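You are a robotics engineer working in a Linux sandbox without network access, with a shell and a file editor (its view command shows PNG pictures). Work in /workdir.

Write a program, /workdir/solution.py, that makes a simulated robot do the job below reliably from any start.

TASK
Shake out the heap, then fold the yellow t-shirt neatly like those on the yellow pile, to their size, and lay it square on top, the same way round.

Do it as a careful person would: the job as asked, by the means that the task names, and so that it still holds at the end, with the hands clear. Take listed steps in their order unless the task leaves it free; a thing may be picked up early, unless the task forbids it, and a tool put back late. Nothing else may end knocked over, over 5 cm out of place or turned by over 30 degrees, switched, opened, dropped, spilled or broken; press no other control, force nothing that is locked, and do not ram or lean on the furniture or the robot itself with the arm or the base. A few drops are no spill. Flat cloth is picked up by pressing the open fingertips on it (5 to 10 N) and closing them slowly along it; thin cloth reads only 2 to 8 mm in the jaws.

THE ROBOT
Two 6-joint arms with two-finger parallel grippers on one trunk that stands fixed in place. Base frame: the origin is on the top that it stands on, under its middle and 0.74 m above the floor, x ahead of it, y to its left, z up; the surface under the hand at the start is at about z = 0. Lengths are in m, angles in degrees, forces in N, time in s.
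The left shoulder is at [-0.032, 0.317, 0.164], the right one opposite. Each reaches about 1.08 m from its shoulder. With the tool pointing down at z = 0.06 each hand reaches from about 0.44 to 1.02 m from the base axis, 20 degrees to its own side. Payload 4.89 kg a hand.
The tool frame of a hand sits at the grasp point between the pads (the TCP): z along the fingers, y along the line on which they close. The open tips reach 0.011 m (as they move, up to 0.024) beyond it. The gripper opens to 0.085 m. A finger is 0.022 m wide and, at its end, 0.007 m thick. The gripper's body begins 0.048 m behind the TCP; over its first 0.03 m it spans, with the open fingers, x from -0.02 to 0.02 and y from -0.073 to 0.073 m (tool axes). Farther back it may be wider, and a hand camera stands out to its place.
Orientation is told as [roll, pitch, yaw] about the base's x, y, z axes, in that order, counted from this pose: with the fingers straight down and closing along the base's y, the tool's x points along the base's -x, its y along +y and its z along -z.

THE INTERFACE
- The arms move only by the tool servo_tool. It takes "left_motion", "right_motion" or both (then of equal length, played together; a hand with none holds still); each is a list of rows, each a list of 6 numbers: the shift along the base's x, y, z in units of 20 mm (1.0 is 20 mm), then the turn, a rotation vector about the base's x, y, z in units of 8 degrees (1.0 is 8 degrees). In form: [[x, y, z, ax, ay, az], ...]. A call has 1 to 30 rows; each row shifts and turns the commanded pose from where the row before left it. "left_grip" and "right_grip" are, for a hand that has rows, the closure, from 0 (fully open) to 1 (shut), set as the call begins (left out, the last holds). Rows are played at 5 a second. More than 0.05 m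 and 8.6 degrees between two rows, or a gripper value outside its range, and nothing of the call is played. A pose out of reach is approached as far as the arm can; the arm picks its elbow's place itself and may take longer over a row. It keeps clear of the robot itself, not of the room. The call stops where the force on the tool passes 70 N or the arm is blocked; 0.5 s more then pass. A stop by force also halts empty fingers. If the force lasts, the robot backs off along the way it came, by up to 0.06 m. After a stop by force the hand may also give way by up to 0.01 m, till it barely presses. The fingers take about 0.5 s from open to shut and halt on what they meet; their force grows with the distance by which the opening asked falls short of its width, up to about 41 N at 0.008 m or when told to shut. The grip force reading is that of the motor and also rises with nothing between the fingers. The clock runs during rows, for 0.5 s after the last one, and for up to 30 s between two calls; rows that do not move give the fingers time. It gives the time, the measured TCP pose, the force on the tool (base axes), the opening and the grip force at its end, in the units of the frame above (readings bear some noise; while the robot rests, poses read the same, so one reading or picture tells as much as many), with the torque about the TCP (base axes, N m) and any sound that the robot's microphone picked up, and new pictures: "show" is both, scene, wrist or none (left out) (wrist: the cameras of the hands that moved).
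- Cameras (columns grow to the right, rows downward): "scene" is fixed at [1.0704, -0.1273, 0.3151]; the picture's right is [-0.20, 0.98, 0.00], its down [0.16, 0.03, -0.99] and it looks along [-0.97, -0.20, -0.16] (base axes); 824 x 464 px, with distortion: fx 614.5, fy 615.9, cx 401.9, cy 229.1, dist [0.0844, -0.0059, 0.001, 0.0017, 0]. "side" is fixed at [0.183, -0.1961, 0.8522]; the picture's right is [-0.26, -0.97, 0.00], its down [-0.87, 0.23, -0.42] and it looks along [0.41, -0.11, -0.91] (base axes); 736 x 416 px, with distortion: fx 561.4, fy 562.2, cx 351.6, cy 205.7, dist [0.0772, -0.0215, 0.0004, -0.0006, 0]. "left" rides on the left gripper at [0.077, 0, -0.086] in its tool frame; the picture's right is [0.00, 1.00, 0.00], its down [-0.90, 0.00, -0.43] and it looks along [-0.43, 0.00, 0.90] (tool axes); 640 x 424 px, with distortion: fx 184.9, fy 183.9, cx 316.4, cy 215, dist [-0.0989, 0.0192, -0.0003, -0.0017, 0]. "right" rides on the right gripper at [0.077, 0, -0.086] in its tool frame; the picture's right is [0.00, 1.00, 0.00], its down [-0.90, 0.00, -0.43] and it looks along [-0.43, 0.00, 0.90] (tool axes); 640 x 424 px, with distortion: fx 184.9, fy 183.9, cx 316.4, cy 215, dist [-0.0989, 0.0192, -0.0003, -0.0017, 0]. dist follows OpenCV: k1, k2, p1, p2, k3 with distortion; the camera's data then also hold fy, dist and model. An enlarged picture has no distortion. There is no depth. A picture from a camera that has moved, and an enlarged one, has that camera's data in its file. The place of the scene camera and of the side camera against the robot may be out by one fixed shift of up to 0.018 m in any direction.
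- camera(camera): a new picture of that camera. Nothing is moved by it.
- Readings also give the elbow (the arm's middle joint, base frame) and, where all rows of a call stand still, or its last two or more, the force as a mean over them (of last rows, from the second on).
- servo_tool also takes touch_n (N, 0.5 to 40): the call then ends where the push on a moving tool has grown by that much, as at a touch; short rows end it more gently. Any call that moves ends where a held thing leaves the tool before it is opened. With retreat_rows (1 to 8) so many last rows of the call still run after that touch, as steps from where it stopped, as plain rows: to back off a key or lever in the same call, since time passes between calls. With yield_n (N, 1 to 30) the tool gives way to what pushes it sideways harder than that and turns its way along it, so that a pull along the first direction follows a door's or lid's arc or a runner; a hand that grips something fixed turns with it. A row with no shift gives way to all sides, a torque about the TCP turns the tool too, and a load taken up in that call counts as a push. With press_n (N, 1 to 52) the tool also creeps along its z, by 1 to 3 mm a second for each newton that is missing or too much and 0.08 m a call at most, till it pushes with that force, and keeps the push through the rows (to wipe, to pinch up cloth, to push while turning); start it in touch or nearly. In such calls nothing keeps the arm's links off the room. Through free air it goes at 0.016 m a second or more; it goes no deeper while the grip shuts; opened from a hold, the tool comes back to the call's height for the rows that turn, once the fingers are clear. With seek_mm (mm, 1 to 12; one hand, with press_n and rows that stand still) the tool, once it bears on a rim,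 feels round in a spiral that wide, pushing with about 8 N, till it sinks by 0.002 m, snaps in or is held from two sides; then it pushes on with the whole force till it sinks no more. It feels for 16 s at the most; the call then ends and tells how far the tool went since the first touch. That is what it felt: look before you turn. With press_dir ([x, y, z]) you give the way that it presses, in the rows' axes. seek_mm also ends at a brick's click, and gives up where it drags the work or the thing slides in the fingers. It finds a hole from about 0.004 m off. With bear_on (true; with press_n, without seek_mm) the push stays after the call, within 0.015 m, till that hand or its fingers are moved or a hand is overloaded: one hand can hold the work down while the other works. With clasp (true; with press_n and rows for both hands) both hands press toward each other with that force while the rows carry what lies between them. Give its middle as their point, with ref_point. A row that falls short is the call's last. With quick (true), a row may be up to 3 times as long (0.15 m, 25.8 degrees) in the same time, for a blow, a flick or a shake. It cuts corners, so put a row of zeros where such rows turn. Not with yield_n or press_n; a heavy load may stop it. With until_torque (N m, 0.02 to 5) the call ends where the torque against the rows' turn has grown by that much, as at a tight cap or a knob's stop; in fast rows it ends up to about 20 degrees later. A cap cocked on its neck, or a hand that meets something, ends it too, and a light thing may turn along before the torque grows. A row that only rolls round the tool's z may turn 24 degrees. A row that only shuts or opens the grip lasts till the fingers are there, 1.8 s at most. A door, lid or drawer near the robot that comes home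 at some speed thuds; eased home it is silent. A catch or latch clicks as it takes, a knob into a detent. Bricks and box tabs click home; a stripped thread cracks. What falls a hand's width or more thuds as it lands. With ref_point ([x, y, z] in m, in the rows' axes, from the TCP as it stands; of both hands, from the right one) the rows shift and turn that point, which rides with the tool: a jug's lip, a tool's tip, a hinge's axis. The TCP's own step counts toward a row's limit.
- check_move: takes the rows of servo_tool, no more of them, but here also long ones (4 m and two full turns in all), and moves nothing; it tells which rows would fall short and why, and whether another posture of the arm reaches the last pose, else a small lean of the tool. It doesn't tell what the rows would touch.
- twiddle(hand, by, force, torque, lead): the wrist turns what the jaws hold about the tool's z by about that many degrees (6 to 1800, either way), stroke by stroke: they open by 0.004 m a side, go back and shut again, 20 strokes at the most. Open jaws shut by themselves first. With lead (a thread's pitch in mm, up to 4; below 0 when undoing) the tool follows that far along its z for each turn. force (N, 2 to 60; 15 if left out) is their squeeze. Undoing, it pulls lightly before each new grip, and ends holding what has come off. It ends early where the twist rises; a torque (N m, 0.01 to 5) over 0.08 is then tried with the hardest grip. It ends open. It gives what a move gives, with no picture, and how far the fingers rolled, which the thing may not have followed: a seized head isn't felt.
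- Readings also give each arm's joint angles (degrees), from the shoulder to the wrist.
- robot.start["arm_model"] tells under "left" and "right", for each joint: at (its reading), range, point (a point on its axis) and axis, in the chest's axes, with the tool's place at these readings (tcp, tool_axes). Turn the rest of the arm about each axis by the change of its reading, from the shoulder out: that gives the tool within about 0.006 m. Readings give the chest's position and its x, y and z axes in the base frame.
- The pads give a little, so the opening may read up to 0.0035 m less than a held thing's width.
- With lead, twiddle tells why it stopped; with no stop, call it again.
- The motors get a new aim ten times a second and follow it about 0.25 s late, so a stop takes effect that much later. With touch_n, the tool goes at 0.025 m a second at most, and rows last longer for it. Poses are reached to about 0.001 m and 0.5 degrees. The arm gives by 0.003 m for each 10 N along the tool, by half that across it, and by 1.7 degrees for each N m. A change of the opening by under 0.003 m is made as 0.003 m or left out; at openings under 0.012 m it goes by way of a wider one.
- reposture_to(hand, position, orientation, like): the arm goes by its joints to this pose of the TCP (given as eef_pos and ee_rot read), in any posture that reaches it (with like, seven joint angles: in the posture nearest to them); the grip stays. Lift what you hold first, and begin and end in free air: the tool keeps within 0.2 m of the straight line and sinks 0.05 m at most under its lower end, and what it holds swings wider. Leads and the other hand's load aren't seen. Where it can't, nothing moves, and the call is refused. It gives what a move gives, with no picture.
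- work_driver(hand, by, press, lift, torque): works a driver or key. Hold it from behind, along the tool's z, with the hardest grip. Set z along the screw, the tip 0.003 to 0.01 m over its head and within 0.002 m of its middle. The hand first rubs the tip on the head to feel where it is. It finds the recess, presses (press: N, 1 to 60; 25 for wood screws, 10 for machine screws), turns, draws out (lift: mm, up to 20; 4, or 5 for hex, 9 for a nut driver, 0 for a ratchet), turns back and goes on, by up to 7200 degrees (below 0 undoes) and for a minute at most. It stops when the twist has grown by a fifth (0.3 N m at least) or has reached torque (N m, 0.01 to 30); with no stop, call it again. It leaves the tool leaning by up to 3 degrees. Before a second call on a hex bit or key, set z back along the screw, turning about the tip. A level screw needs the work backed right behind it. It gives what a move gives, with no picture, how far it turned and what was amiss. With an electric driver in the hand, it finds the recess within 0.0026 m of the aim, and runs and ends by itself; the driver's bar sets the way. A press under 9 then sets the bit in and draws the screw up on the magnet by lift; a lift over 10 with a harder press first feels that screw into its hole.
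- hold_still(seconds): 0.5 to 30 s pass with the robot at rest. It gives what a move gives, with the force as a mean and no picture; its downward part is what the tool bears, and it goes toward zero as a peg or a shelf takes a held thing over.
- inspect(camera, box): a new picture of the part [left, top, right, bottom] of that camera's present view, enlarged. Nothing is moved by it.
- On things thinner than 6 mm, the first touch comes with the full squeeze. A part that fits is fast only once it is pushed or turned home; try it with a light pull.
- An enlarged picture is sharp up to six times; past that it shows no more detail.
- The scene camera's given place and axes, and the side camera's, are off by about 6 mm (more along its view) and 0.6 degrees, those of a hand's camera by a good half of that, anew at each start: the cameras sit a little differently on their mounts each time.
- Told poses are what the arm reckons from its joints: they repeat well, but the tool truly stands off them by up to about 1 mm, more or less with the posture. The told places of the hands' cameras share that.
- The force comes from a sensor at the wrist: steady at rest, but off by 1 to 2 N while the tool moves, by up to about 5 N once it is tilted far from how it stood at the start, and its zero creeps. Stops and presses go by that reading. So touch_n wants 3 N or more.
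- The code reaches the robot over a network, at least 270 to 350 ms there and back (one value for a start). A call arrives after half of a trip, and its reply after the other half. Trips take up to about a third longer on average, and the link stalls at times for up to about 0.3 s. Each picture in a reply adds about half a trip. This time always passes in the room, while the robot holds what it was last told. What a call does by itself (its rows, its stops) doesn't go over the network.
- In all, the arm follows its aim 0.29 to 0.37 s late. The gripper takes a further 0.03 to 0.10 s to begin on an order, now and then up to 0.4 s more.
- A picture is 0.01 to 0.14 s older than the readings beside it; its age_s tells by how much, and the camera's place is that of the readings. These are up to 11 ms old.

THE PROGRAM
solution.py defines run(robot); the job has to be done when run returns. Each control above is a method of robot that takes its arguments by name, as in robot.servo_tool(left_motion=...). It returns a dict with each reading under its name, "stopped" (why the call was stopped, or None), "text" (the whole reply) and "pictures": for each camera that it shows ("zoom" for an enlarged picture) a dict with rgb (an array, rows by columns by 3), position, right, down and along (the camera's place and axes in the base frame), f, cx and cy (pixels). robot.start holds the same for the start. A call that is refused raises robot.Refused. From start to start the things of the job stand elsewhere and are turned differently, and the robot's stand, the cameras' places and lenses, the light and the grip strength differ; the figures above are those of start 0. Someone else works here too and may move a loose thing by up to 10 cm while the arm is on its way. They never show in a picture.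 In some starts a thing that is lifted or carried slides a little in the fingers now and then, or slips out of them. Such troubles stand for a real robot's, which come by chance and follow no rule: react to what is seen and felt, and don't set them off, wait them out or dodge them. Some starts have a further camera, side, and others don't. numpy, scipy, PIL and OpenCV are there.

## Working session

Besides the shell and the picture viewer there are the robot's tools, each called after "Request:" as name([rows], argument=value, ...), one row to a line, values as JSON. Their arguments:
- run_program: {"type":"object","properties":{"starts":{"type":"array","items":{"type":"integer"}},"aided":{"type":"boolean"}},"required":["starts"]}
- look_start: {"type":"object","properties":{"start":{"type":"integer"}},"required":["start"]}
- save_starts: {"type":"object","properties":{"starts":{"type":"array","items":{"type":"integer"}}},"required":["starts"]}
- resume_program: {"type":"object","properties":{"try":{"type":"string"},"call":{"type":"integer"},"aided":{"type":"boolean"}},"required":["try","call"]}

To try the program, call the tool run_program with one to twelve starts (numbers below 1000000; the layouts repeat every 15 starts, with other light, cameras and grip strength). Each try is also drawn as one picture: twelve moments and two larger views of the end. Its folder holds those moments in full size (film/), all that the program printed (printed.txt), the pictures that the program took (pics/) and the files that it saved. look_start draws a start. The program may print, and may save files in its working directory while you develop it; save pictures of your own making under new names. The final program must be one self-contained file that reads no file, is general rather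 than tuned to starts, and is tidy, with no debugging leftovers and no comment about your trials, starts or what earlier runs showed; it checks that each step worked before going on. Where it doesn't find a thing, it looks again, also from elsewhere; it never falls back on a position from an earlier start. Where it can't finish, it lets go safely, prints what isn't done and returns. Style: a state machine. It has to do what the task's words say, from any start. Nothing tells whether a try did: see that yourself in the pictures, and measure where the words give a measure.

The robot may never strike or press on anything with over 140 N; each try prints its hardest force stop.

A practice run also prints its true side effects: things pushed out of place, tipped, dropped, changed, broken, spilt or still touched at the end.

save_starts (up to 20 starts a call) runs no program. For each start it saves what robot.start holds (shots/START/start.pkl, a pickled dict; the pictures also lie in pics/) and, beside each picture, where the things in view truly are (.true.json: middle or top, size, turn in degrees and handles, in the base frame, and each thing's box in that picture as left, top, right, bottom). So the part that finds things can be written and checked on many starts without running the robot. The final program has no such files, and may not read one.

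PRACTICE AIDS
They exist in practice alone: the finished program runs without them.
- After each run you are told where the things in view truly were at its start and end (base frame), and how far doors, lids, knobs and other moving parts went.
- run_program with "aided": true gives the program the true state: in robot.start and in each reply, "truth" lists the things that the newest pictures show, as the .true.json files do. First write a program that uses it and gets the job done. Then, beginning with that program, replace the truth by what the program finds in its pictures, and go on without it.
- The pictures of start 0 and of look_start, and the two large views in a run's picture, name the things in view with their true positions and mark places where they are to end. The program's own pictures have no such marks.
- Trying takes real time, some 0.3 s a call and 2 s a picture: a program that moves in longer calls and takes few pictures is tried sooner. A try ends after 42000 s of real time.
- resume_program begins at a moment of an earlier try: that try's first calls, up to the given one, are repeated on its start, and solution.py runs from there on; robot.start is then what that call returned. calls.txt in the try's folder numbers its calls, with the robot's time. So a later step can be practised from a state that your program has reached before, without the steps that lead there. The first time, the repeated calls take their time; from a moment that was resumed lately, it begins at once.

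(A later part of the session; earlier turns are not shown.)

View /tmp/m.png

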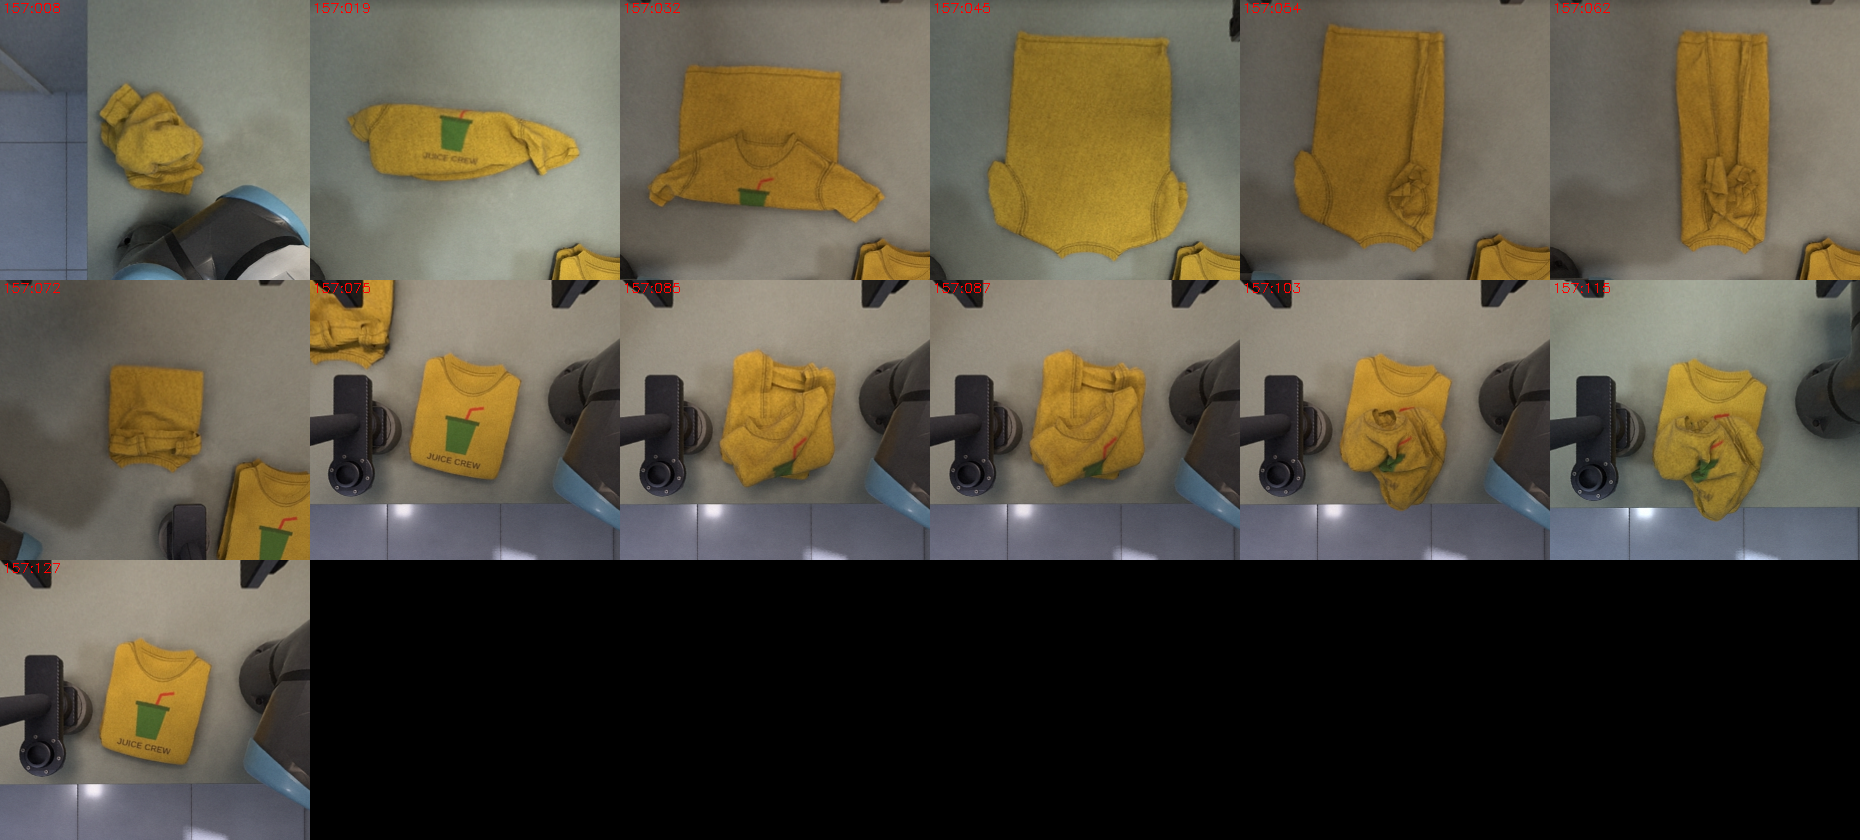

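```bash
cd /workdir; wc -l prog/*.py; cat prog/a_geo.py prog/b_room.py
```

```text
  113 prog/a_geo.py
  279 prog/b_room.py
  144 prog/c_arms.py
  375 prog/d_see.py
  189 prog/e_plans.py
  269 prog/f_job.py
   54 prog/z_dev.py
   47 prog/z_exp.py
 1470 total
"""Shakes out a heaped t-shirt, folds it like those on the pile and lays it on top.

A state machine (Job, at the end) looks at the cloth after every step and picks
the next one from what it sees. Lengths are in m, angles in degrees.
"""
import itertools
import math
from collections import Counter, namedtuple
from contextlib import suppress
from enum import Enum, auto

import cv2
import numpy as np
from numpy.linalg import norm
from scipy import ndimage
from scipy.spatial.transform import Rotation

HANDS = ('left', 'right')
OTHER = {'left': 'right', 'right': 'left'}
SIDE = {'left': 1.0, 'right': -1.0}
AHEAD = np.array([1.0, 0.0])
UP = np.array([0.0, 0.0, 1.0])
DOWN = np.diag([-1.0, 1.0, -1.0])  # tool axes with the fingers straight down
OPEN = 0.085                       # widest opening of the jaws
TIP = 0.024                        # from the TCP to the shut fingertips
EMPTY = 0.0008                     # shut jaws that read less hold nothing
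THICK = 0.016                      # and those that read more hold more than a pinch of cloth


class Trouble(Exception):
    """A step did not go as planned."""


# ---------------------------------------------------------------- geometry

def unit(v):
    return np.asarray(v, float) / max(norm(v), 1e-9)


def at(xy, z):
    return np.array([xy[0], xy[1], z], float)


def perp(d):
    return np.array([-d[1], d[0]])


def heading(d):
    return math.degrees(math.atan2(d[1], d[0]))


def way(angle):
    return np.array([math.cos(math.radians(angle)), math.sin(math.radians(angle))])


def swing(d, e):
    """The shortest turn from direction d to direction e."""
    return (heading(e) - heading(d) + 180) % 360 - 180


def turning(vector):
    return Rotation.from_rotvec(vector, degrees=True).as_matrix()


def spin(angle):
    return turning(UP * angle)


def lean(d, angle):
    """The turn that moves the wrist towards d."""
    return turning(at(perp(unit(d)), 0) * angle)


def jaws(d):
    """Tool axes that point down and close along d."""
    return spin(heading(d) - 90) @ DOWN


def pose(xy, z, axes):
    """The TCP pose that has the shut fingertips at a point."""
    return at(xy, z) - TIP * axes[:, 2], axes


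class Frame:
    """Shirt coordinates on the table: u across, v from the collar towards the hem."""

    def __init__(self, origin, down):
        self.o = np.asarray(origin, float)
        self.v = unit(down)
        self.u = -perp(self.v)

    def __call__(self, u, v):
        return self.o + np.multiply.outer(u, self.u) + np.multiply.outer(v, self.v)

    def of(self, xy):
        return (np.asarray(xy) - self.o) @ np.array([self.u, self.v]).T


class Pile(namedtuple('Pile', 'frame width length height print_at')):
    """The top shirt of the pile; its frame starts at the collar."""

    @property
    def middle(self):
        return self.frame(0, self.length / 2)

    def corners(self, grow=0.0):
        u = np.array([-1, 1, 1, -1]) * (self.width / 2 + grow)
        return self.frame(u, self.length / 2 + np.array([-1, -1, 1, 1]) * (self.length / 2 + grow))

    def beside(self, xy):
        """How far points lie outside the pile, seen from above."""
        half = np.array([self.width, self.length]) / 2
        return norm(np.maximum(abs(self.frame.of(xy) - [0, half[1]]) - half, 0), axis=-1)
# ---------------------------------------------------------------- room for the arms
# A path is a list of waypoints. A waypoint maps a hand to its (position, axes) and may also
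# give "step", the longest row on the way there, "leg", its part of the path, and "care",
# how much it matters there that both tools lean as planned.

BASES = {hand: np.array([0.06, 0.42 * SIDE[hand]]) for hand in HANDS}
BALLS = [3, 3, 8, 3, 8, 4, 3, 5, 2, 3, 2]  # per link, from the base to the fingers
RADII = np.repeat([.06, .06, .05, .056, .04, .042, .042, .043, .024, .028, .016], BALLS)
UPPER_ARM, ELBOW, WRIST, FINGERS = 6, 14, 25, 42  # where their balls begin
MAST = np.array([[[0, 0, 0.02], [0, 0, 0.07]]
                 + [[-0.3 * t, 0, 0.1 + t] for t in np.arange(20) * 0.04]])
MAST_RADII = np.array([0.055] * 2 + [0.024] * 20)
LEANS = np.array([(a, b) for a in range(-45, 46, 15) for b in range(-45, 46, 15)
                  if math.hypot(a, b) < 50])  # about the tool's x and y
LEANINGS = turning(np.c_[LEANS, np.zeros(len(LEANS))])

PARKS = [(0.42, 0.3), (0.42, 0.48), (0.42, 0.1), (0.35, 0.68), (0.2, 0.8), (0.5, -0.1)]  # of the left hand
LENS = np.array([0.077, 0, -0.086])  # a hand's camera in its tool frame

Edge = namedtuple('Edge', 'normal distance wall')
Plan = namedtuple('Plan', 'cost path hands')


def posture(hand, p, axes):
    """For TCP poses: the reserve of reach and joint range, and balls that cover the arm."""
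    mirror = np.array([1.0, -SIDE[hand], 1.0])
    p, x, z = p * mirror, axes[:, :, 0] * mirror, axes[:, :, 2] * mirror
    y = np.cross(z, x)
    shoulder = at(BASES['right'], 0.164) + 0 * p
    wrist3 = p - 0.242 * z
    d = wrist3 - shoulder
    pan = np.arctan2(d[:, 1], d[:, 0]) - np.arcsin(0.134 / np.maximum(norm(d[:, :2], axis=1), 0.135))
    out = np.stack([np.cos(pan), np.sin(pan), 0 * pan], 1)
    n = np.cross(UP, out)
    a = np.cross(z, n)
    a /= np.maximum(norm(a, axis=1, keepdims=True), 1e-6)
    wrist2 = wrist3 - 0.1 * a
    wrist1 = wrist2 - 0.134 * n
    d = wrist1 - shoulder
    span = norm(d, axis=1)
    bend = np.arccos(np.clip((span ** 2 - 0.425 ** 2 - 0.392 ** 2) / (2 * 0.425 * 0.392), -1, 1))
    lift = np.arctan2((d * out).sum(1), d[:, 2]) - np.arccos(
        np.clip((span ** 2 + 0.425 ** 2 - 0.392 ** 2) / (2 * span * 0.425), -1, 1))
    elbow = shoulder + 0.425 * (np.sin(lift)[:, None] * out + np.cos(lift)[:, None] * UP)
    pitch = lift + bend + np.arctan2(a[:, 2], (a * out).sum(1))
    yaw = np.arcsin(np.clip((z * n).sum(1), -1, 1))
    roll = np.arctan2((y * a).sum(1), -(x * a).sum(1))
    spare = np.array([[160], [160], [55], [65], [165]]) - np.degrees(
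        [abs(pan), bend, -pitch, abs(yaw), abs(roll)])
    links = [(shoulder - 0.12 * UP, shoulder + 0.02 * UP),
             (shoulder + 0.06 * n, shoulder + 0.158 * n),
             (shoulder + 0.138 * n, elbow + 0.138 * n),
             (elbow + 0.027 * n, elbow + 0.147 * n),
             (elbow + 0.007 * n, wrist1 + 0.007 * n),
             (wrist1 - 0.013 * n, wrist2),
             (wrist2 - 0.01 * a, wrist3 + 0.01 * a),
             (wrist3 - 0.02 * z, p - 0.085 * z),
             (p + 0.045 * x - 0.105 * z, p + 0.08 * x - 0.095 * z),
             (p - 0.06 * z - 0.035 * y, p - 0.06 * z + 0.035 * y),
             (p - 0.012 * y, p + 0.012 * y)]
    balls = [u[:, None] + (v - u)[:, None] * np.linspace(0, 1, count)[:, None]
             for (u, v), count in zip(links, BALLS)]
    return np.minimum(0.805 - span, 0.003 * spare.min(0)), np.concatenate(balls, 1) * mirror


def gap(a, radii_a, b, radii_b):
    """The least gap between two sets of balls, pose by pose."""
    square = (a * a).sum(2)[:, :, None] + (b * b).sum(2)[:, None] - 2 * a @ b.transpose(0, 2, 1)
    return (np.sqrt(np.maximum(square, 0)) - radii_a[:, None] - radii_b).min((1, 2))


def between_arms(left, right):
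    return gap(left, RADII, right, RADII) - 0.012


def sight(eye, targets, balls):
    """The least gap between the lines of sight to the targets and the first balls of an arm."""
    rays = (targets - eye)[:, None]
    t = np.clip(((balls - eye) * rays).sum(2) / (rays * rays).sum(2), 0, 1)
    return (norm(eye + t[..., None] * rays - balls, axis=2) - RADII[:len(balls)]).min()


def sample(path, step, turn):
    """Poses along a path for each hand of its first waypoint; later ones may leave a hand out."""
    now = {hand: path[0][hand] for hand in HANDS if hand in path[0]}
    points = {hand: [p[None]] for hand, (p, _) in now.items()}
    turns = {hand: [axes[None]] for hand, (_, axes) in now.items()}
    for waypoint in path[1:]:
        goal = {hand: waypoint.get(hand, now[hand]) for hand in now}
        moves = {hand: (goal[hand][0] - p,
                        Rotation.from_matrix(goal[hand][1] @ axes.T).as_rotvec(degrees=True))
                 for hand, (p, axes) in now.items()}
        longest = min(step, waypoint.get('step', step))
        count = max(1, *(math.ceil(max(norm(shift) / longest, norm(twist) / turn) - 1e-6)
                         for shift, twist in moves.values()))
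        t = np.arange(1, count + 1)[:, None] / count
        for hand, (shift, twist) in moves.items():
            points[hand].append(now[hand][0] + t * shift)
            turns[hand].append(turning(t * twist) @ now[hand][1])
        now = goal
    return {hand: (np.concatenate(points[hand]), np.concatenate(turns[hand])) for hand in now}


def poses_of(waypoint):
    return {hand: waypoint[hand] for hand in HANDS if hand in waypoint}


def raised(waypoint, height):
    return {hand: (p + UP * height, axes) for hand, (p, axes) in poses_of(waypoint).items()}


def leg(plan, name):
    return [waypoint for waypoint in plan.path if waypoint.get('leg') == name]


class Room:
    """What stands round the arms, and paths that keep clear of it."""

    def __init__(self):
        self.edges = []
        self.pile = None

    def on_table(self, xy):
        """How far points lie within the table's edges."""
        return np.min([edge.distance - xy @ edge.normal for edge in self.edges], 0)

    def off_walls(self, xy):
        return np.min([np.ones(xy.shape[:-1])] + [edge.distance - xy @ edge.normal
                                                  for edge in self.edges if edge.wall], 0)

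    def clearance(self, hand, p, axes):
        """The room that one arm has to spare at each pose, and its balls."""
        reserve, balls = posture(hand, p, axes)
        moving, radii = balls[:, UPPER_ARM:], RADII[UPPER_ARM:]
        spare = [reserve,
                 gap(balls[:, :ELBOW], RADII[:ELBOW], balls[:, WRIST:], RADII[WRIST:]) - 0.05,
                 gap(moving, radii, MAST, MAST_RADII) - 0.02,
                 (balls[:, UPPER_ARM:FINGERS, 2] - RADII[UPPER_ARM:FINGERS]).min(1) + 0.01,
                 (self.off_walls(moving[..., :2]) - radii).min(1) - 0.015]
        if self.pile:
            above = np.maximum(moving[..., 2] - self.pile.height, 0)
            spare.append((np.hypot(self.pile.beside(moving[..., :2]), above) - radii).min(1))
        return np.min(spare, 0), balls

    def margin(self, path):
        """The least room along a path of both hands; below zero it can't be played."""
        bare = [poses_of(waypoint) for waypoint in path]
        spare, balls = zip(*(self.clearance(hand, *poses)
                             for hand, poses in sample(bare, 0.06, 20).items()))
        return min(np.min(spare), between_arms(*balls).min())

    def ease(self, path):
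        """Leans the tools about their tips where the arms need the room; gives cost and path.

        The first waypoint is a pinch: there they may only lean about the line of closing.
        """
        if self.margin(path) > 0.008:
            return 0.0, path
        dense = [path[0]]
        for waypoint in path[1:]:
            poses = sample([dense[-1], poses_of(waypoint)], 0.1, 40)
            dense += [{**waypoint, **{hand: (p[i], axes[i]) for hand, (p, axes) in poses.items()}}
                      for i in range(1, len(poses['left'][0]))]
        size = norm(LEANS, axis=1)
        change = norm(LEANS[:, None] - LEANS, axis=2)
        change = 1e-4 * change + 1e-5 * change ** 2
        pinching = np.where((LEANS[:, 0] == 0) & (size <= 30), 4e-4 * size ** 2, 9.0)
        total, trail = pinching[:, None] + pinching, []
        for waypoint in dense:
            leant, spare, balls = {}, {}, {}
            for hand in HANDS:
                p, axes = waypoint[hand]
                options = axes @ LEANINGS
                leant[hand] = (p + TIP * (axes[:, 2] - options[:, :, 2]), options)
                spare[hand], balls[hand] = self.clearance(hand, *leant[hand])
            i, j = np.nonzero(np.logical_and.outer(
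                *(spare[hand] > min(0, spare[hand].max() - 0.01) for hand in HANDS)))
            room = np.full(total.shape, -0.2)
            room[i, j] = np.minimum(between_arms(balls['left'][i], balls['right'][j]),
                                    np.minimum(spare['left'][i], spare['right'][j]))
            hop = change if trail else np.where(change > 0, 99.0, 0.0)
            first = total[:, None, :] + hop[:, :, None]
            second = first.min(0)[:, :, None] + hop
            trail.append((first.argmin(0), second.argmin(1), leant))
            ahead = np.cross(UP, unit(waypoint['left'][0] - waypoint['right'][0]))
            uneven = abs(np.subtract.outer(*(leant[hand][1][:, :, 2] @ ahead for hand in HANDS)))
            care = waypoint.get('care', 0)
            total = (second.min(1) + (5e-5 + 2e-4 * care) * (size[:, None] + size) + 0.2 * care * uneven
                     + 3 * np.maximum(0.01 - room, 0) + (room < 0.002))
        i, j = np.unravel_index(total.argmin(), total.shape)
        for waypoint, (first, second, leant) in reversed(list(enumerate(trail))):
            dense[waypoint] = {**dense[waypoint], **{hand: (leant[hand][0][k], leant[hand][1][k])
                                                     for hand, k in zip(HANDS, (i, j))}}
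            j = second[i, j]
            i = first[i, j]
        return 0.1 * total.min(), dense

    def choose(self, plans, tries=3):
        """The cheapest of the plans that has room, its tools leant as needed, or None."""
        def promise(plan):
            return (plan.cost + max(0.01 - self.margin(plan.path), 0)
                    + max(0.004 - self.margin(plan.path[:1]), 0))

        best = None
        for n, plan in enumerate(sorted(plans, key=promise)[:3 * tries]):
            if best and (n >= tries or best.cost <= plan.cost + 0.001):
                break
            cost, path = self.ease(plan.path)
            cost += plan.cost
            if (not best or cost < best.cost) and self.margin(path) > 0:
                best = Plan(cost, path, plan.hands)
        return best

    def parks(self, hand):
        """Poses where an idle hand has room to wait, and its arm's balls at each."""
        p = np.array([(x, y * SIDE[hand], 0.28) for x, y in PARKS])
        spare, balls = self.clearance(hand, p, np.tile(DOWN, (len(p), 1, 1)))
        return [((p[i], DOWN), balls[i]) for i in np.nonzero(spare >= min(0.01, spare.max()))[0]]

    def parked(self, path):
        """The path, with a place out of the way for a hand that it leaves idle."""
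        for hand in set(HANDS) - set(path[0]):
            busy = posture(OTHER[hand], *sample(path, 0.06, 20)[OTHER[hand]])[1]
            park, _ = max(self.parks(hand),
                          key=lambda park: min(between_arms(busy, park[1][None]).min(), 0.06))
            path = [{**path[0], hand: park}] + path[1:]
        return path

    def lookout(self, now, xy, height, targets):
        """A hand and a waypoint from which its camera looks down on the targets past both arms."""
        options = []
        for hand, yaw, shift in itertools.product(
                HANDS, (0, 45, -45), [(0, 0)] + [0.12 * way(a) for a in range(0, 360, 60)]):
            eye = at(xy - 0.15 * height * way(yaw) + shift, height)
            axes = Rotation.align_vectors([at(xy, 0) - eye], [at(0.15 * way(yaw), -1)])[0].as_matrix()
            axes = axes @ spin(yaw) @ DOWN
            p = eye - axes @ LENS
            spare, own = self.clearance(hand, p[None], axes[None])
            for park, other in self.parks(OTHER[hand]) if spare[0] > 0.005 else ():
                clear = min(sight(eye, targets, own[0, :WRIST]), sight(eye, targets, other), 0.02)
                cost = (norm(shift) + 0.002 * abs(yaw) - 10 * clear + 0.02 * norm(p - now[hand][0])
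                        + 0.02 * norm(park[0] - now[OTHER[hand]][0]))
                if between_arms(own, other[None])[0] > 0.01:
                    options.append((cost, hand, {hand: (p, axes), OTHER[hand]: park}))
        if not options:
            raise Trouble('no place to look from')
        return min(options, key=lambda option: option[0])[1:]

    def route(self, start, goal):
        """A path through free air between two waypoints, or None."""
        def high(waypoint):
            return {hand: (at(p, max(p[2], 0.14)), axes) for hand, (p, axes) in waypoint.items()}

        goal = {**start, **goal}
        a, b = high(start), high(goal)
        home = {hand: (np.array([0.42, 0.28 * SIDE[hand], 0.25]), DOWN) for hand in HANDS}
        half = {hand: ((a[hand][0] + b[hand][0]) / 2, spin(-30 * SIDE[hand]) @ DOWN) for hand in HANDS}
        vias = [[]] + [[{hand: b[hand]}] for hand in HANDS]
        for stop in (half, home):
            vias += [[stop]] + [[{**b, hand: stop[hand]}] for hand in HANDS]
            vias += [[{hand: stop[hand]}, {OTHER[hand]: b[OTHER[hand]]}] for hand in HANDS]
        vias += [[{hand: home[hand]}, home] + last for hand in HANDS
                 for last in ([], [{'left': b['left']}], [{'right': b['right']}])]
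        ends = min(0.004, self.margin([a]) - 0.002, self.margin([b]) - 0.002)
        for least in (ends, ends - 0.01):
            for via in vias:
                if self.margin([a] + via + [b]) > least:
                    return without_stops(start, [a] + via + [b, goal])
        return None


def without_stops(start, path):
    now, moving = dict(start), []
    for waypoint in path:
        if any(norm(p - now[hand][0]) + norm(axes - now[hand][1]) > 1e-3
               for hand, (p, axes) in waypoint.items()):
            moving.append(waypoint)
        now.update(waypoint)
    return moving
```

```bash
cd /workdir; cat prog/c_arms.py prog/f_job.py
```

```text
# ---------------------------------------------------------------- moving

ROW = np.array([0.02] * 3 + [8.0] * 3)  # the units of a row
ZOOM = [130, 10, 502, 256]              # the part of a hand's picture above its fingers


class Arms:
    """The two arms: where they have been told to be, and the moves that handle cloth."""

    def __init__(self, robot, room):
        self.robot, self.room, self.last = robot, room, robot.start
        self.aim = self.poses()
        self.plan = None  # the plan of the cloth that is being held

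    def poses(self):
        return {hand: (np.array(self.last[hand + '_eef_pos']), Rotation.from_euler(
            'xyz', self.last[hand + '_ee_rot'], degrees=True).as_matrix() @ DOWN) for hand in HANDS}

    def force(self, hand):
        return np.array(self.last[hand + '_force'])

    def width(self, hand):
        return self.last[hand + '_grip_width']

    def call(self, rows, grip, **options):
        """One call of rows, each a shift and a turn, with the jaws' openings by hand."""
        aim = dict(self.aim)
        for hand in rows:
            options[hand + '_motion'] = (rows[hand] / ROW).tolist()
            if hand in grip:
                options[hand + '_grip'] = 1 - grip[hand] / OPEN
            for row in rows[hand]:
                aim[hand] = (aim[hand][0] + row[:3], turning(row[3:]) @ aim[hand][1])
        self.last = self.robot.servo_tool(**options)
        log_call(self.last)
        self.aim = self.poses()
        if self.last['stopped']:
            if 'touch_n' not in options:
                raise Trouble(self.last['stopped'])
            return
        for hand, (p, axes) in aim.items():
            now, force = self.aim[hand][0], self.force(hand)
            if hand in rows and 'press_n' in options:
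                self.aim[hand] = (now - UP * 0.0003 * force[2], axes)
            elif norm(p - now) > 0.015 or norm(axes - self.aim[hand][1]) > 0.15:
                raise Trouble(f'the {hand} arm fell short')
            elif norm(p - now) < 0.004 or norm(force) > 2.5:
                self.aim[hand] = (p, axes)

    def go(self, path, grip=(), **options):
        """Plays a path from where the hands are."""
        start = {hand: self.aim[hand] for hand in HANDS
                 if hand in grip or any(hand in waypoint for waypoint in path)}
        rows = {hand: np.c_[np.diff(p, axis=0), Rotation.from_matrix(
            axes[1:] @ axes[:-1].transpose(0, 2, 1)).as_rotvec(degrees=True)]
            for hand, (p, axes) in sample([start] + (path or [{}]), 0.049, 8.5).items()}
        count = max(map(len, rows.values()), default=0)
        for first in range(0, count, 30):
            self.call({hand: rows[hand][first:first + 30] for hand in rows}, grip,
                      **(options if first + 30 >= count else {}))

    def shift(self, hands, shifts, grip=(), **options):
        self.call(dict.fromkeys(hands, np.c_[shifts, np.zeros((len(shifts), 3))]), grip, **options)

    def travel(self, goal, grip=(), then=(), **options):
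        """Goes through free air to a waypoint, and from there along a path."""
        path = self.room.route(self.aim, goal)
        if path is None:
            raise Trouble('no free way')
        self.go(path + list(then), grip, **options)

    def pinch(self, plan, width, force=7):
        """Presses the open fingertips on the cloth at the start of a plan and shuts them."""
        if not plan:
            raise Trouble('no room for the arms')
        hands, start = plan.hands, poses_of(plan.path[0])
        shorter = np.interp(width, [0.02, 0.047, 0.065], [0.0002, 0.003, 0.0065])
        touching = {hand: (p + shorter * axes[:, 2] + UP * (abs(axes[2, :2]) @ (0.011, width / 2)),
                           axes) for hand, (p, axes) in start.items() if hand in hands}
        self.travel({**start, **raised(touching, 0.05)}, dict.fromkeys(hands, width),
                    [raised(touching, 0.008), raised(touching, -0.0012)])
        self.plan = plan
        for _ in range(5):
            if all(3 < self.force(hand)[2] < 14 for hand in hands):
                break
            self.shift(hands, np.zeros((3, 3)), press_n=force, press_dir=[0, 0, -1])
        self.shift(hands, np.zeros((1, 3)), dict.fromkeys(hands, 0), press_n=force, press_dir=[0, 0, -1])
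        self.check_hold()

    def check_hold(self):
        if not all(EMPTY < self.width(hand) < THICK for hand in self.plan.hands):
            raise Trouble('the cloth is not in the fingers')

    def follow(self, name, **options):
        """Takes the cloth along one leg of its plan."""
        self.go(leg(self.plan, name), **options)
        self.check_hold()

    def shake(self, d, strokes):
        stroke = at(d, 0)
        self.shift(self.plan.hands, [stroke / 2] + [-stroke, stroke] * (strokes - 1)
                   + [-stroke, stroke / 2], quick=True)
        self.check_hold()

    def stretch(self, most):
        """Pulls the hands apart until the cloth is taut; the rest of the plan keeps that width."""
        span = self.aim['left'][0] - self.aim['right'][0]
        row = np.r_[0.005 * unit(span), 0, 0, 0]
        self.call({hand: np.tile(row * SIDE[hand], (round(most / 0.01), 1)) for hand in HANDS}, (),
                  touch_n=3.5)
        self.check_hold()
        more = (norm(self.aim['left'][0] - self.aim['right'][0]) - norm(span) - 0.012) / 2
        for waypoint in leg(self.plan, 'lay'):
            for hand in HANDS:
                p, axes = waypoint[hand]
                waypoint[hand] = (p + more * SIDE[hand] * unit(span), axes)

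    def release(self, path=None):
        """Opens the jaws and draws them off the cloth, along a path or else backwards."""
        hands, self.plan = self.plan.hands, None
        back = {hand: (p - 0.018 * axes[:, 2], axes) for hand, (p, axes) in self.aim.items()
                if hand in hands}
        clear = {hand: (p - 0.017 * axes[:, 2] + 0.025 * UP, axes) for hand, (p, axes) in back.items()}
        self.go([{}, {}] + (path or [back, clear]), dict.fromkeys(hands, 0.032))

    def put_back(self):
        """Takes held cloth back the way it came, and lets go of it."""
        if not self.plan:
            return
        path = self.plan.path
        reached = np.argmin([sum(norm(p - self.aim[hand][0]) for hand, (p, _) in poses_of(w).items())
                             for w in path])
        try:
            if reached:
                self.go(path[reached:0:-1] + [{**raised(path[0], 0.012), 'step': 0.02}])
        finally:
            self.release()

    def look(self, xy, height, targets):
        """An enlarged picture from above a point, with no arm in the way to the targets."""
        hand, goal = self.room.lookout(self.aim, xy, height, targets)
        self.travel(goal, {hand: OPEN})
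        log_call(None)
        return self.robot.inspect(camera=hand, box=ZOOM)['pictures']['zoom']
# ---------------------------------------------------------------- the job

class State(Enum):
    SURVEY = auto()      # find the table, the pile, the shirt and a site to fold on
    SHAKE = auto()       # shake the shirt out by one end and lay it down as a line
    SPREAD = auto()      # hold it up by both ends of that line and lay it open
    FLATTEN = auto()     # hold it up by hem or shoulders until it lies flat and face down
    FOLD_SIDES = auto()
    FOLD_HALF = auto()
    STACK = auto()
    CHECK = auto()
    DONE = auto()


VISITS = {State.SURVEY: 5, State.SHAKE: 8, State.SPREAD: 9, State.FLATTEN: 22, State.FOLD_SIDES: 20,
          State.FOLD_HALF: 6, State.STACK: 8, State.CHECK: 5}  # the most to each state


class Lost(Trouble):
    """A thing is not where it was last seen."""


class Job:
    """Each step looks first, acts only on what it finds, and gives the next state."""

    def __init__(self, robot):
        self.robot = robot
        self.room = Room()
        self.arms = Arms(robot, self.room)
        self.visits = Counter()
        self.site = None     # the frame in which the shirt is to lie flat
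        self.spot = None     # where the shirt should be
        self.frame = None    # its own frame, while it is being folded
        self.cloth = None    # the newest sight of it
        self.holds = []      # how it has been hung since it was shaken out
        self.folds = 0       # folds begun since it lay flat
        self.missed = 0      # lifts of the folded shirt that left layers behind

    def run(self, state=State.SURVEY):
        steps = {State.SURVEY: self.survey, State.SHAKE: self.shake, State.SPREAD: self.spread,
                 State.FLATTEN: self.flatten, State.FOLD_SIDES: self.fold_sides,
                 State.FOLD_HALF: self.fold_half, State.STACK: self.stack, State.CHECK: self.check}
        while state is not State.DONE:
            self.visits[state] += 1
            if self.visits[state] > VISITS[state]:
                print(f'Not done: the shirt is not folded neatly on the pile (stuck at {state.name}).')
                return self.stand_clear()
            log('==', state.name, self.arms.last['clock'])
            try:
                state = steps[state]()
            except (Trouble, self.robot.Refused) as trouble:
                print(f'{state.name}: {trouble}')
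                log('!! TROUBLE', repr(trouble))
                self.let_go()
                if isinstance(trouble, Lost):
                    state = State.SURVEY
                elif state is State.FOLD_HALF:
                    state = State.FOLD_SIDES
        print('The shirt is folded and lies on the pile.')

    def let_go(self):
        with suppress(Trouble, self.robot.Refused):
            self.arms.put_back()

    def stand_clear(self):
        with suppress(Trouble, self.robot.Refused):
            self.arms.travel({hand: self.room.parks(hand)[0][0] for hand in HANDS})

    # ------------------------------------------------------------ looking

    def see_shirt(self, z=0.004, size=0.27):
        """Looks down on the shirt, a second time if part of it was out of sight."""
        for _ in range(2):
            targets = [at(self.spot + size * way(angle), z) for angle in range(0, 360, 45)]
            picture = self.arms.look(self.spot, 0.54, np.array(targets))
            self.cloth = View(picture, self.spot, z).cloth_near(self.spot, without=self.room.pile)
            if not self.cloth:
                raise Lost('the shirt is not in sight')
            self.spot = self.cloth.middle
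            if self.cloth.whole:
                break
        return self.cloth

    def look_at_pile(self, xy):
        targets = [at(xy + 0.13 * way(angle), 0.04) for angle in range(0, 360, 45)]
        return self.arms.look(xy, 0.45, np.array(targets))

    def find_pile_again(self):
        pile = self.room.pile
        view = View(self.look_at_pile(pile.middle), pile.middle, pile.height, 0.3)
        found = read_pile(view.cloth_near(pile.middle))
        log('pile again', found and (found.middle.round(4), round(heading(found.frame.v), 1), round(found.width, 3), round(found.length, 3)))
        if found:
            self.room.pile = found

    # ------------------------------------------------------------ steps

    def survey(self):
        pictures, apart = [], 0.26 + 0.07 * (0, 1, -1)[(self.visits[State.SURVEY] - 1) % 3]
        for x, tilt in ((0.42, -10), (0.33, 32)):
            self.arms.travel({hand: (np.array([x, apart * SIDE[hand], 0.42]), lean(AHEAD, tilt) @ DOWN)
                              for hand in HANDS}, dict.fromkeys(HANDS, OPEN), show='wrist')
            pictures += [self.arms.last['pictures'][hand] for hand in HANDS]
        self.room.edges = find_edges(pictures, self.arms.aim)
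        log('edges', [(round(heading(e.normal)), round(float(e.distance), 3), bool(e.wall)) for e in self.room.edges])
        cloths, known = find_cloths(pictures, self.room), self.room.pile
        if known:
            cloths.sort(key=lambda cloth: norm(cloth.middle - known.middle))
        if len(cloths) < 2:
            if not known:
                raise Lost('the pile and the heap are not both in sight')
            self.spot = known.middle
            return State.SHAKE
        near = cloths[0].middle
        pictures.append(self.look_at_pile(near))
        height = print_height(pictures, near)
        pile = height and read_pile(View(pictures[-1], near, height, 0.3).cloth_near(near))
        if not pile:
            raise Lost('the pile is not in sight')
        log('pile', pile.middle, heading(pile.frame.v), pile.width, pile.length, pile.height)
        self.room.pile = pile
        self.site = choose_site(self.room)
        log('chosen', self.site.o, heading(self.site.v))
        self.spot = max(cloths[1:], key=lambda cloth: len(cloth.points)).middle
        return State.SHAKE

    def places_to_pick(self):
        """Pinches that would lift the shirt, the best first: point, line of closing and height."""
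        pile = self.room.pile
        if pile.beside(self.spot) == 0:
            view = View(self.look_at_pile(pile.middle), pile.middle, 0.004)
            cloth = view.cloth_near(pile.middle, without=pile)
            if not cloth or pile.beside(cloth.middle) > 0.25:
                v = pile.length * (0.3, 0.5, 0.7)[self.visits[State.SHAKE] % 3]
                return [(pile.frame(0, v), d, pile.height + 0.02) for d in (pile.frame.v, pile.frame.u)]
        else:
            cloth = self.see_shirt(size=0.1)
        base = min(BASES.values(), key=lambda base: norm(base - cloth.middle))
        return [(*cloth.tip(end), 0.003) for end in cloth.ends(0.3 * unit(cloth.middle - base))
                if pile.beside(end) > 0.04]

    def shake(self):
        plans = (plan_shake(self.room, *place, self.site) for place in self.places_to_pick())
        self.arms.pinch(first_of(plans), 0.047)
        self.arms.follow('lift')
        self.arms.shake(0.12 * self.site.u, 3)
        self.arms.follow('lay')
        self.arms.release()
        self.spot, self.holds = self.site(0, 0.22), []
        return State.SPREAD

    def hang(self, plan, width, give, site):
        """Holds the cloth taut between both hands, shakes it and lays it out on a site."""
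        self.arms.pinch(plan, width)
        self.arms.follow('lift')
        self.arms.stretch(give)
        self.arms.shake(0.1 * site.v, 2)
        self.arms.follow('lay')
        self.arms.release()
        self.spot = site(0, LENGTH / 2)

    def spread(self):
        cloth, site = self.see_shirt(), self.site
        first = max(cloth.outline, key=lambda point: point @ site.u)
        second = max(cloth.outline, key=lambda point: norm(point - first))
        points, closing = zip(cloth.tip(first), cloth.tip(second))
        log('line', first, second, norm(first - second))
        plan = norm(first - second) > 0.3 and plan_hang(
            self.room, np.array(points), closing, 0.32, site(0, 0.11), -site.v, site.u, 0.01)
        if not plan:
            return State.SHAKE
        self.hang(plan, 0.047, 0.12, site)
        return State.FLATTEN

    def flatten(self):
        cloth = self.see_shirt()
        hem, neck = cloth.find(HEM), cloth.find(NECK)
        frame = Frame(neck.frame.o, hem.frame.o - neck.frame.o)
        face_up = cloth.print_shown > 0.7
        flat = lies_flat(cloth, frame, hem, neck)
        if (flat and cloth.print_shown < 0.1 and norm(frame.o - self.site.o) < 0.06
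                and abs(swing(frame.v, self.site.v)) < 12):
            self.frame, self.folds = frame, 0
            return State.FOLD_SIDES
        ends = [(BY_HEM, hem), (BY_SHOULDERS, neck)]
        if face_up or (not flat and self.holds[-1:] == [BY_HEM]):
            ends.reverse()
        ends = [(hold, fit.frame) for hold, fit in ends if fit.misfit < hold.misfit]
        if ends and len(self.holds) < 5:
            for site in self.sites_towards(ends[0][1], face_up):
                for hold, frame in ends:
                    plan = plan_flatten(self.room, hold, frame, face_up, site)
                    if plan:
                        log('hold', 'hem' if hold is BY_HEM else 'shoulders', face_up, site.o, heading(site.v), plan.cost)
                        self.holds.append(hold)
                        self.hang(plan, 0.04, 0.06, site)
                        return State.FLATTEN
        return State.SHAKE

    def sites_towards(self, frame, face_up):
        """The site, then places on the way to it, for when the hands can't turn the shirt at once."""
        yield self.site
        turn = swing(self.site.v, -frame.v if face_up else frame.v)
        for angle in (turn / 2, turn / 2 - math.copysign(180, turn)):
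            for _, site in sites_at(self.room, heading(self.site.v) + angle):
                yield site

    def fold_sides(self):
        cloth = self.see_shirt() if self.folds else self.cloth
        frame = cloth.collar_near(self.frame)
        if self.folds > 5:
            return State.SHAKE
        if not frame or cloth.length(frame) < LENGTH - 0.035:
            return State.FLATTEN
        self.frame = frame
        log('   sides', cloth.length(frame), [tuple(np.round(list(cloth.sides(frame, v).values()), 3).tolist()) for v in (0.05, 0.1, 0.15, 0.22, 0.3, 0.39)])
        for side in (1, -1):
            marks = side_marks(cloth, frame, side, self.room.pile.width)
            if marks:
                log('   marks', side, np.array(marks))
                self.folds += 1
                self.arms.pinch(plan_side(self.room, frame, side, marks), 0.035)
                self.arms.follow('fold')
                self.arms.release()
                return State.FOLD_SIDES
        return State.FOLD_HALF

    def fold_half(self):
        self.folds += 1
        length = self.cloth.length(self.frame)
        self.frame = self.cloth.midline(self.frame, 0.06, length - 0.03)
        sides = self.cloth.sides(self.frame, length - 0.03)
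        self.arms.pinch(plan_half(self.room, self.frame, length, sides), 0.04, 8)
        self.arms.follow('fold')
        self.arms.release()
        self.spot = self.frame(0, self.room.pile.length / 2)
        return State.STACK

    def stack(self):
        cloth = self.see_shirt(0.012, 0.13)
        frame = cloth.collar_near(self.frame)
        if not frame or not is_packet(cloth, frame, self.room.pile):
            return State.SHAKE
        length = cloth.length(frame)
        self.frame = frame = cloth.midline(frame, 0.05, length - 0.03)
        sides = cloth.sides(frame, 0.07)
        self.find_pile_again()
        scoop = 10 + 5 * self.missed
        plan = plan_stack(self.room, frame, length, sides, scoop)
        self.arms.pinch(plan, 0.048, 9)
        self.arms.follow('raise', show='wrist')
        if left_behind(self.arms.last['pictures'].values(), frame):
            self.missed += 1
            raise Trouble('not all layers came up')
        self.arms.follow('carry')
        self.spot = self.room.pile.middle
        self.arms.follow('lay')
        self.arms.release(leg(plan, 'leave'))
        self.arms.go(leg(plan, 'smooth'), dict.fromkeys(HANDS, 0))
        return State.CHECK

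    def check(self):
        pile = self.room.pile
        view = View(self.look_at_pile(pile.middle), pile.middle, pile.height + 0.02, 0.3)
        return State.DONE if tops_pile(view.cloth_near(pile.middle), pile) else State.SHAKE


def run(robot):
    Job(robot).run()
```

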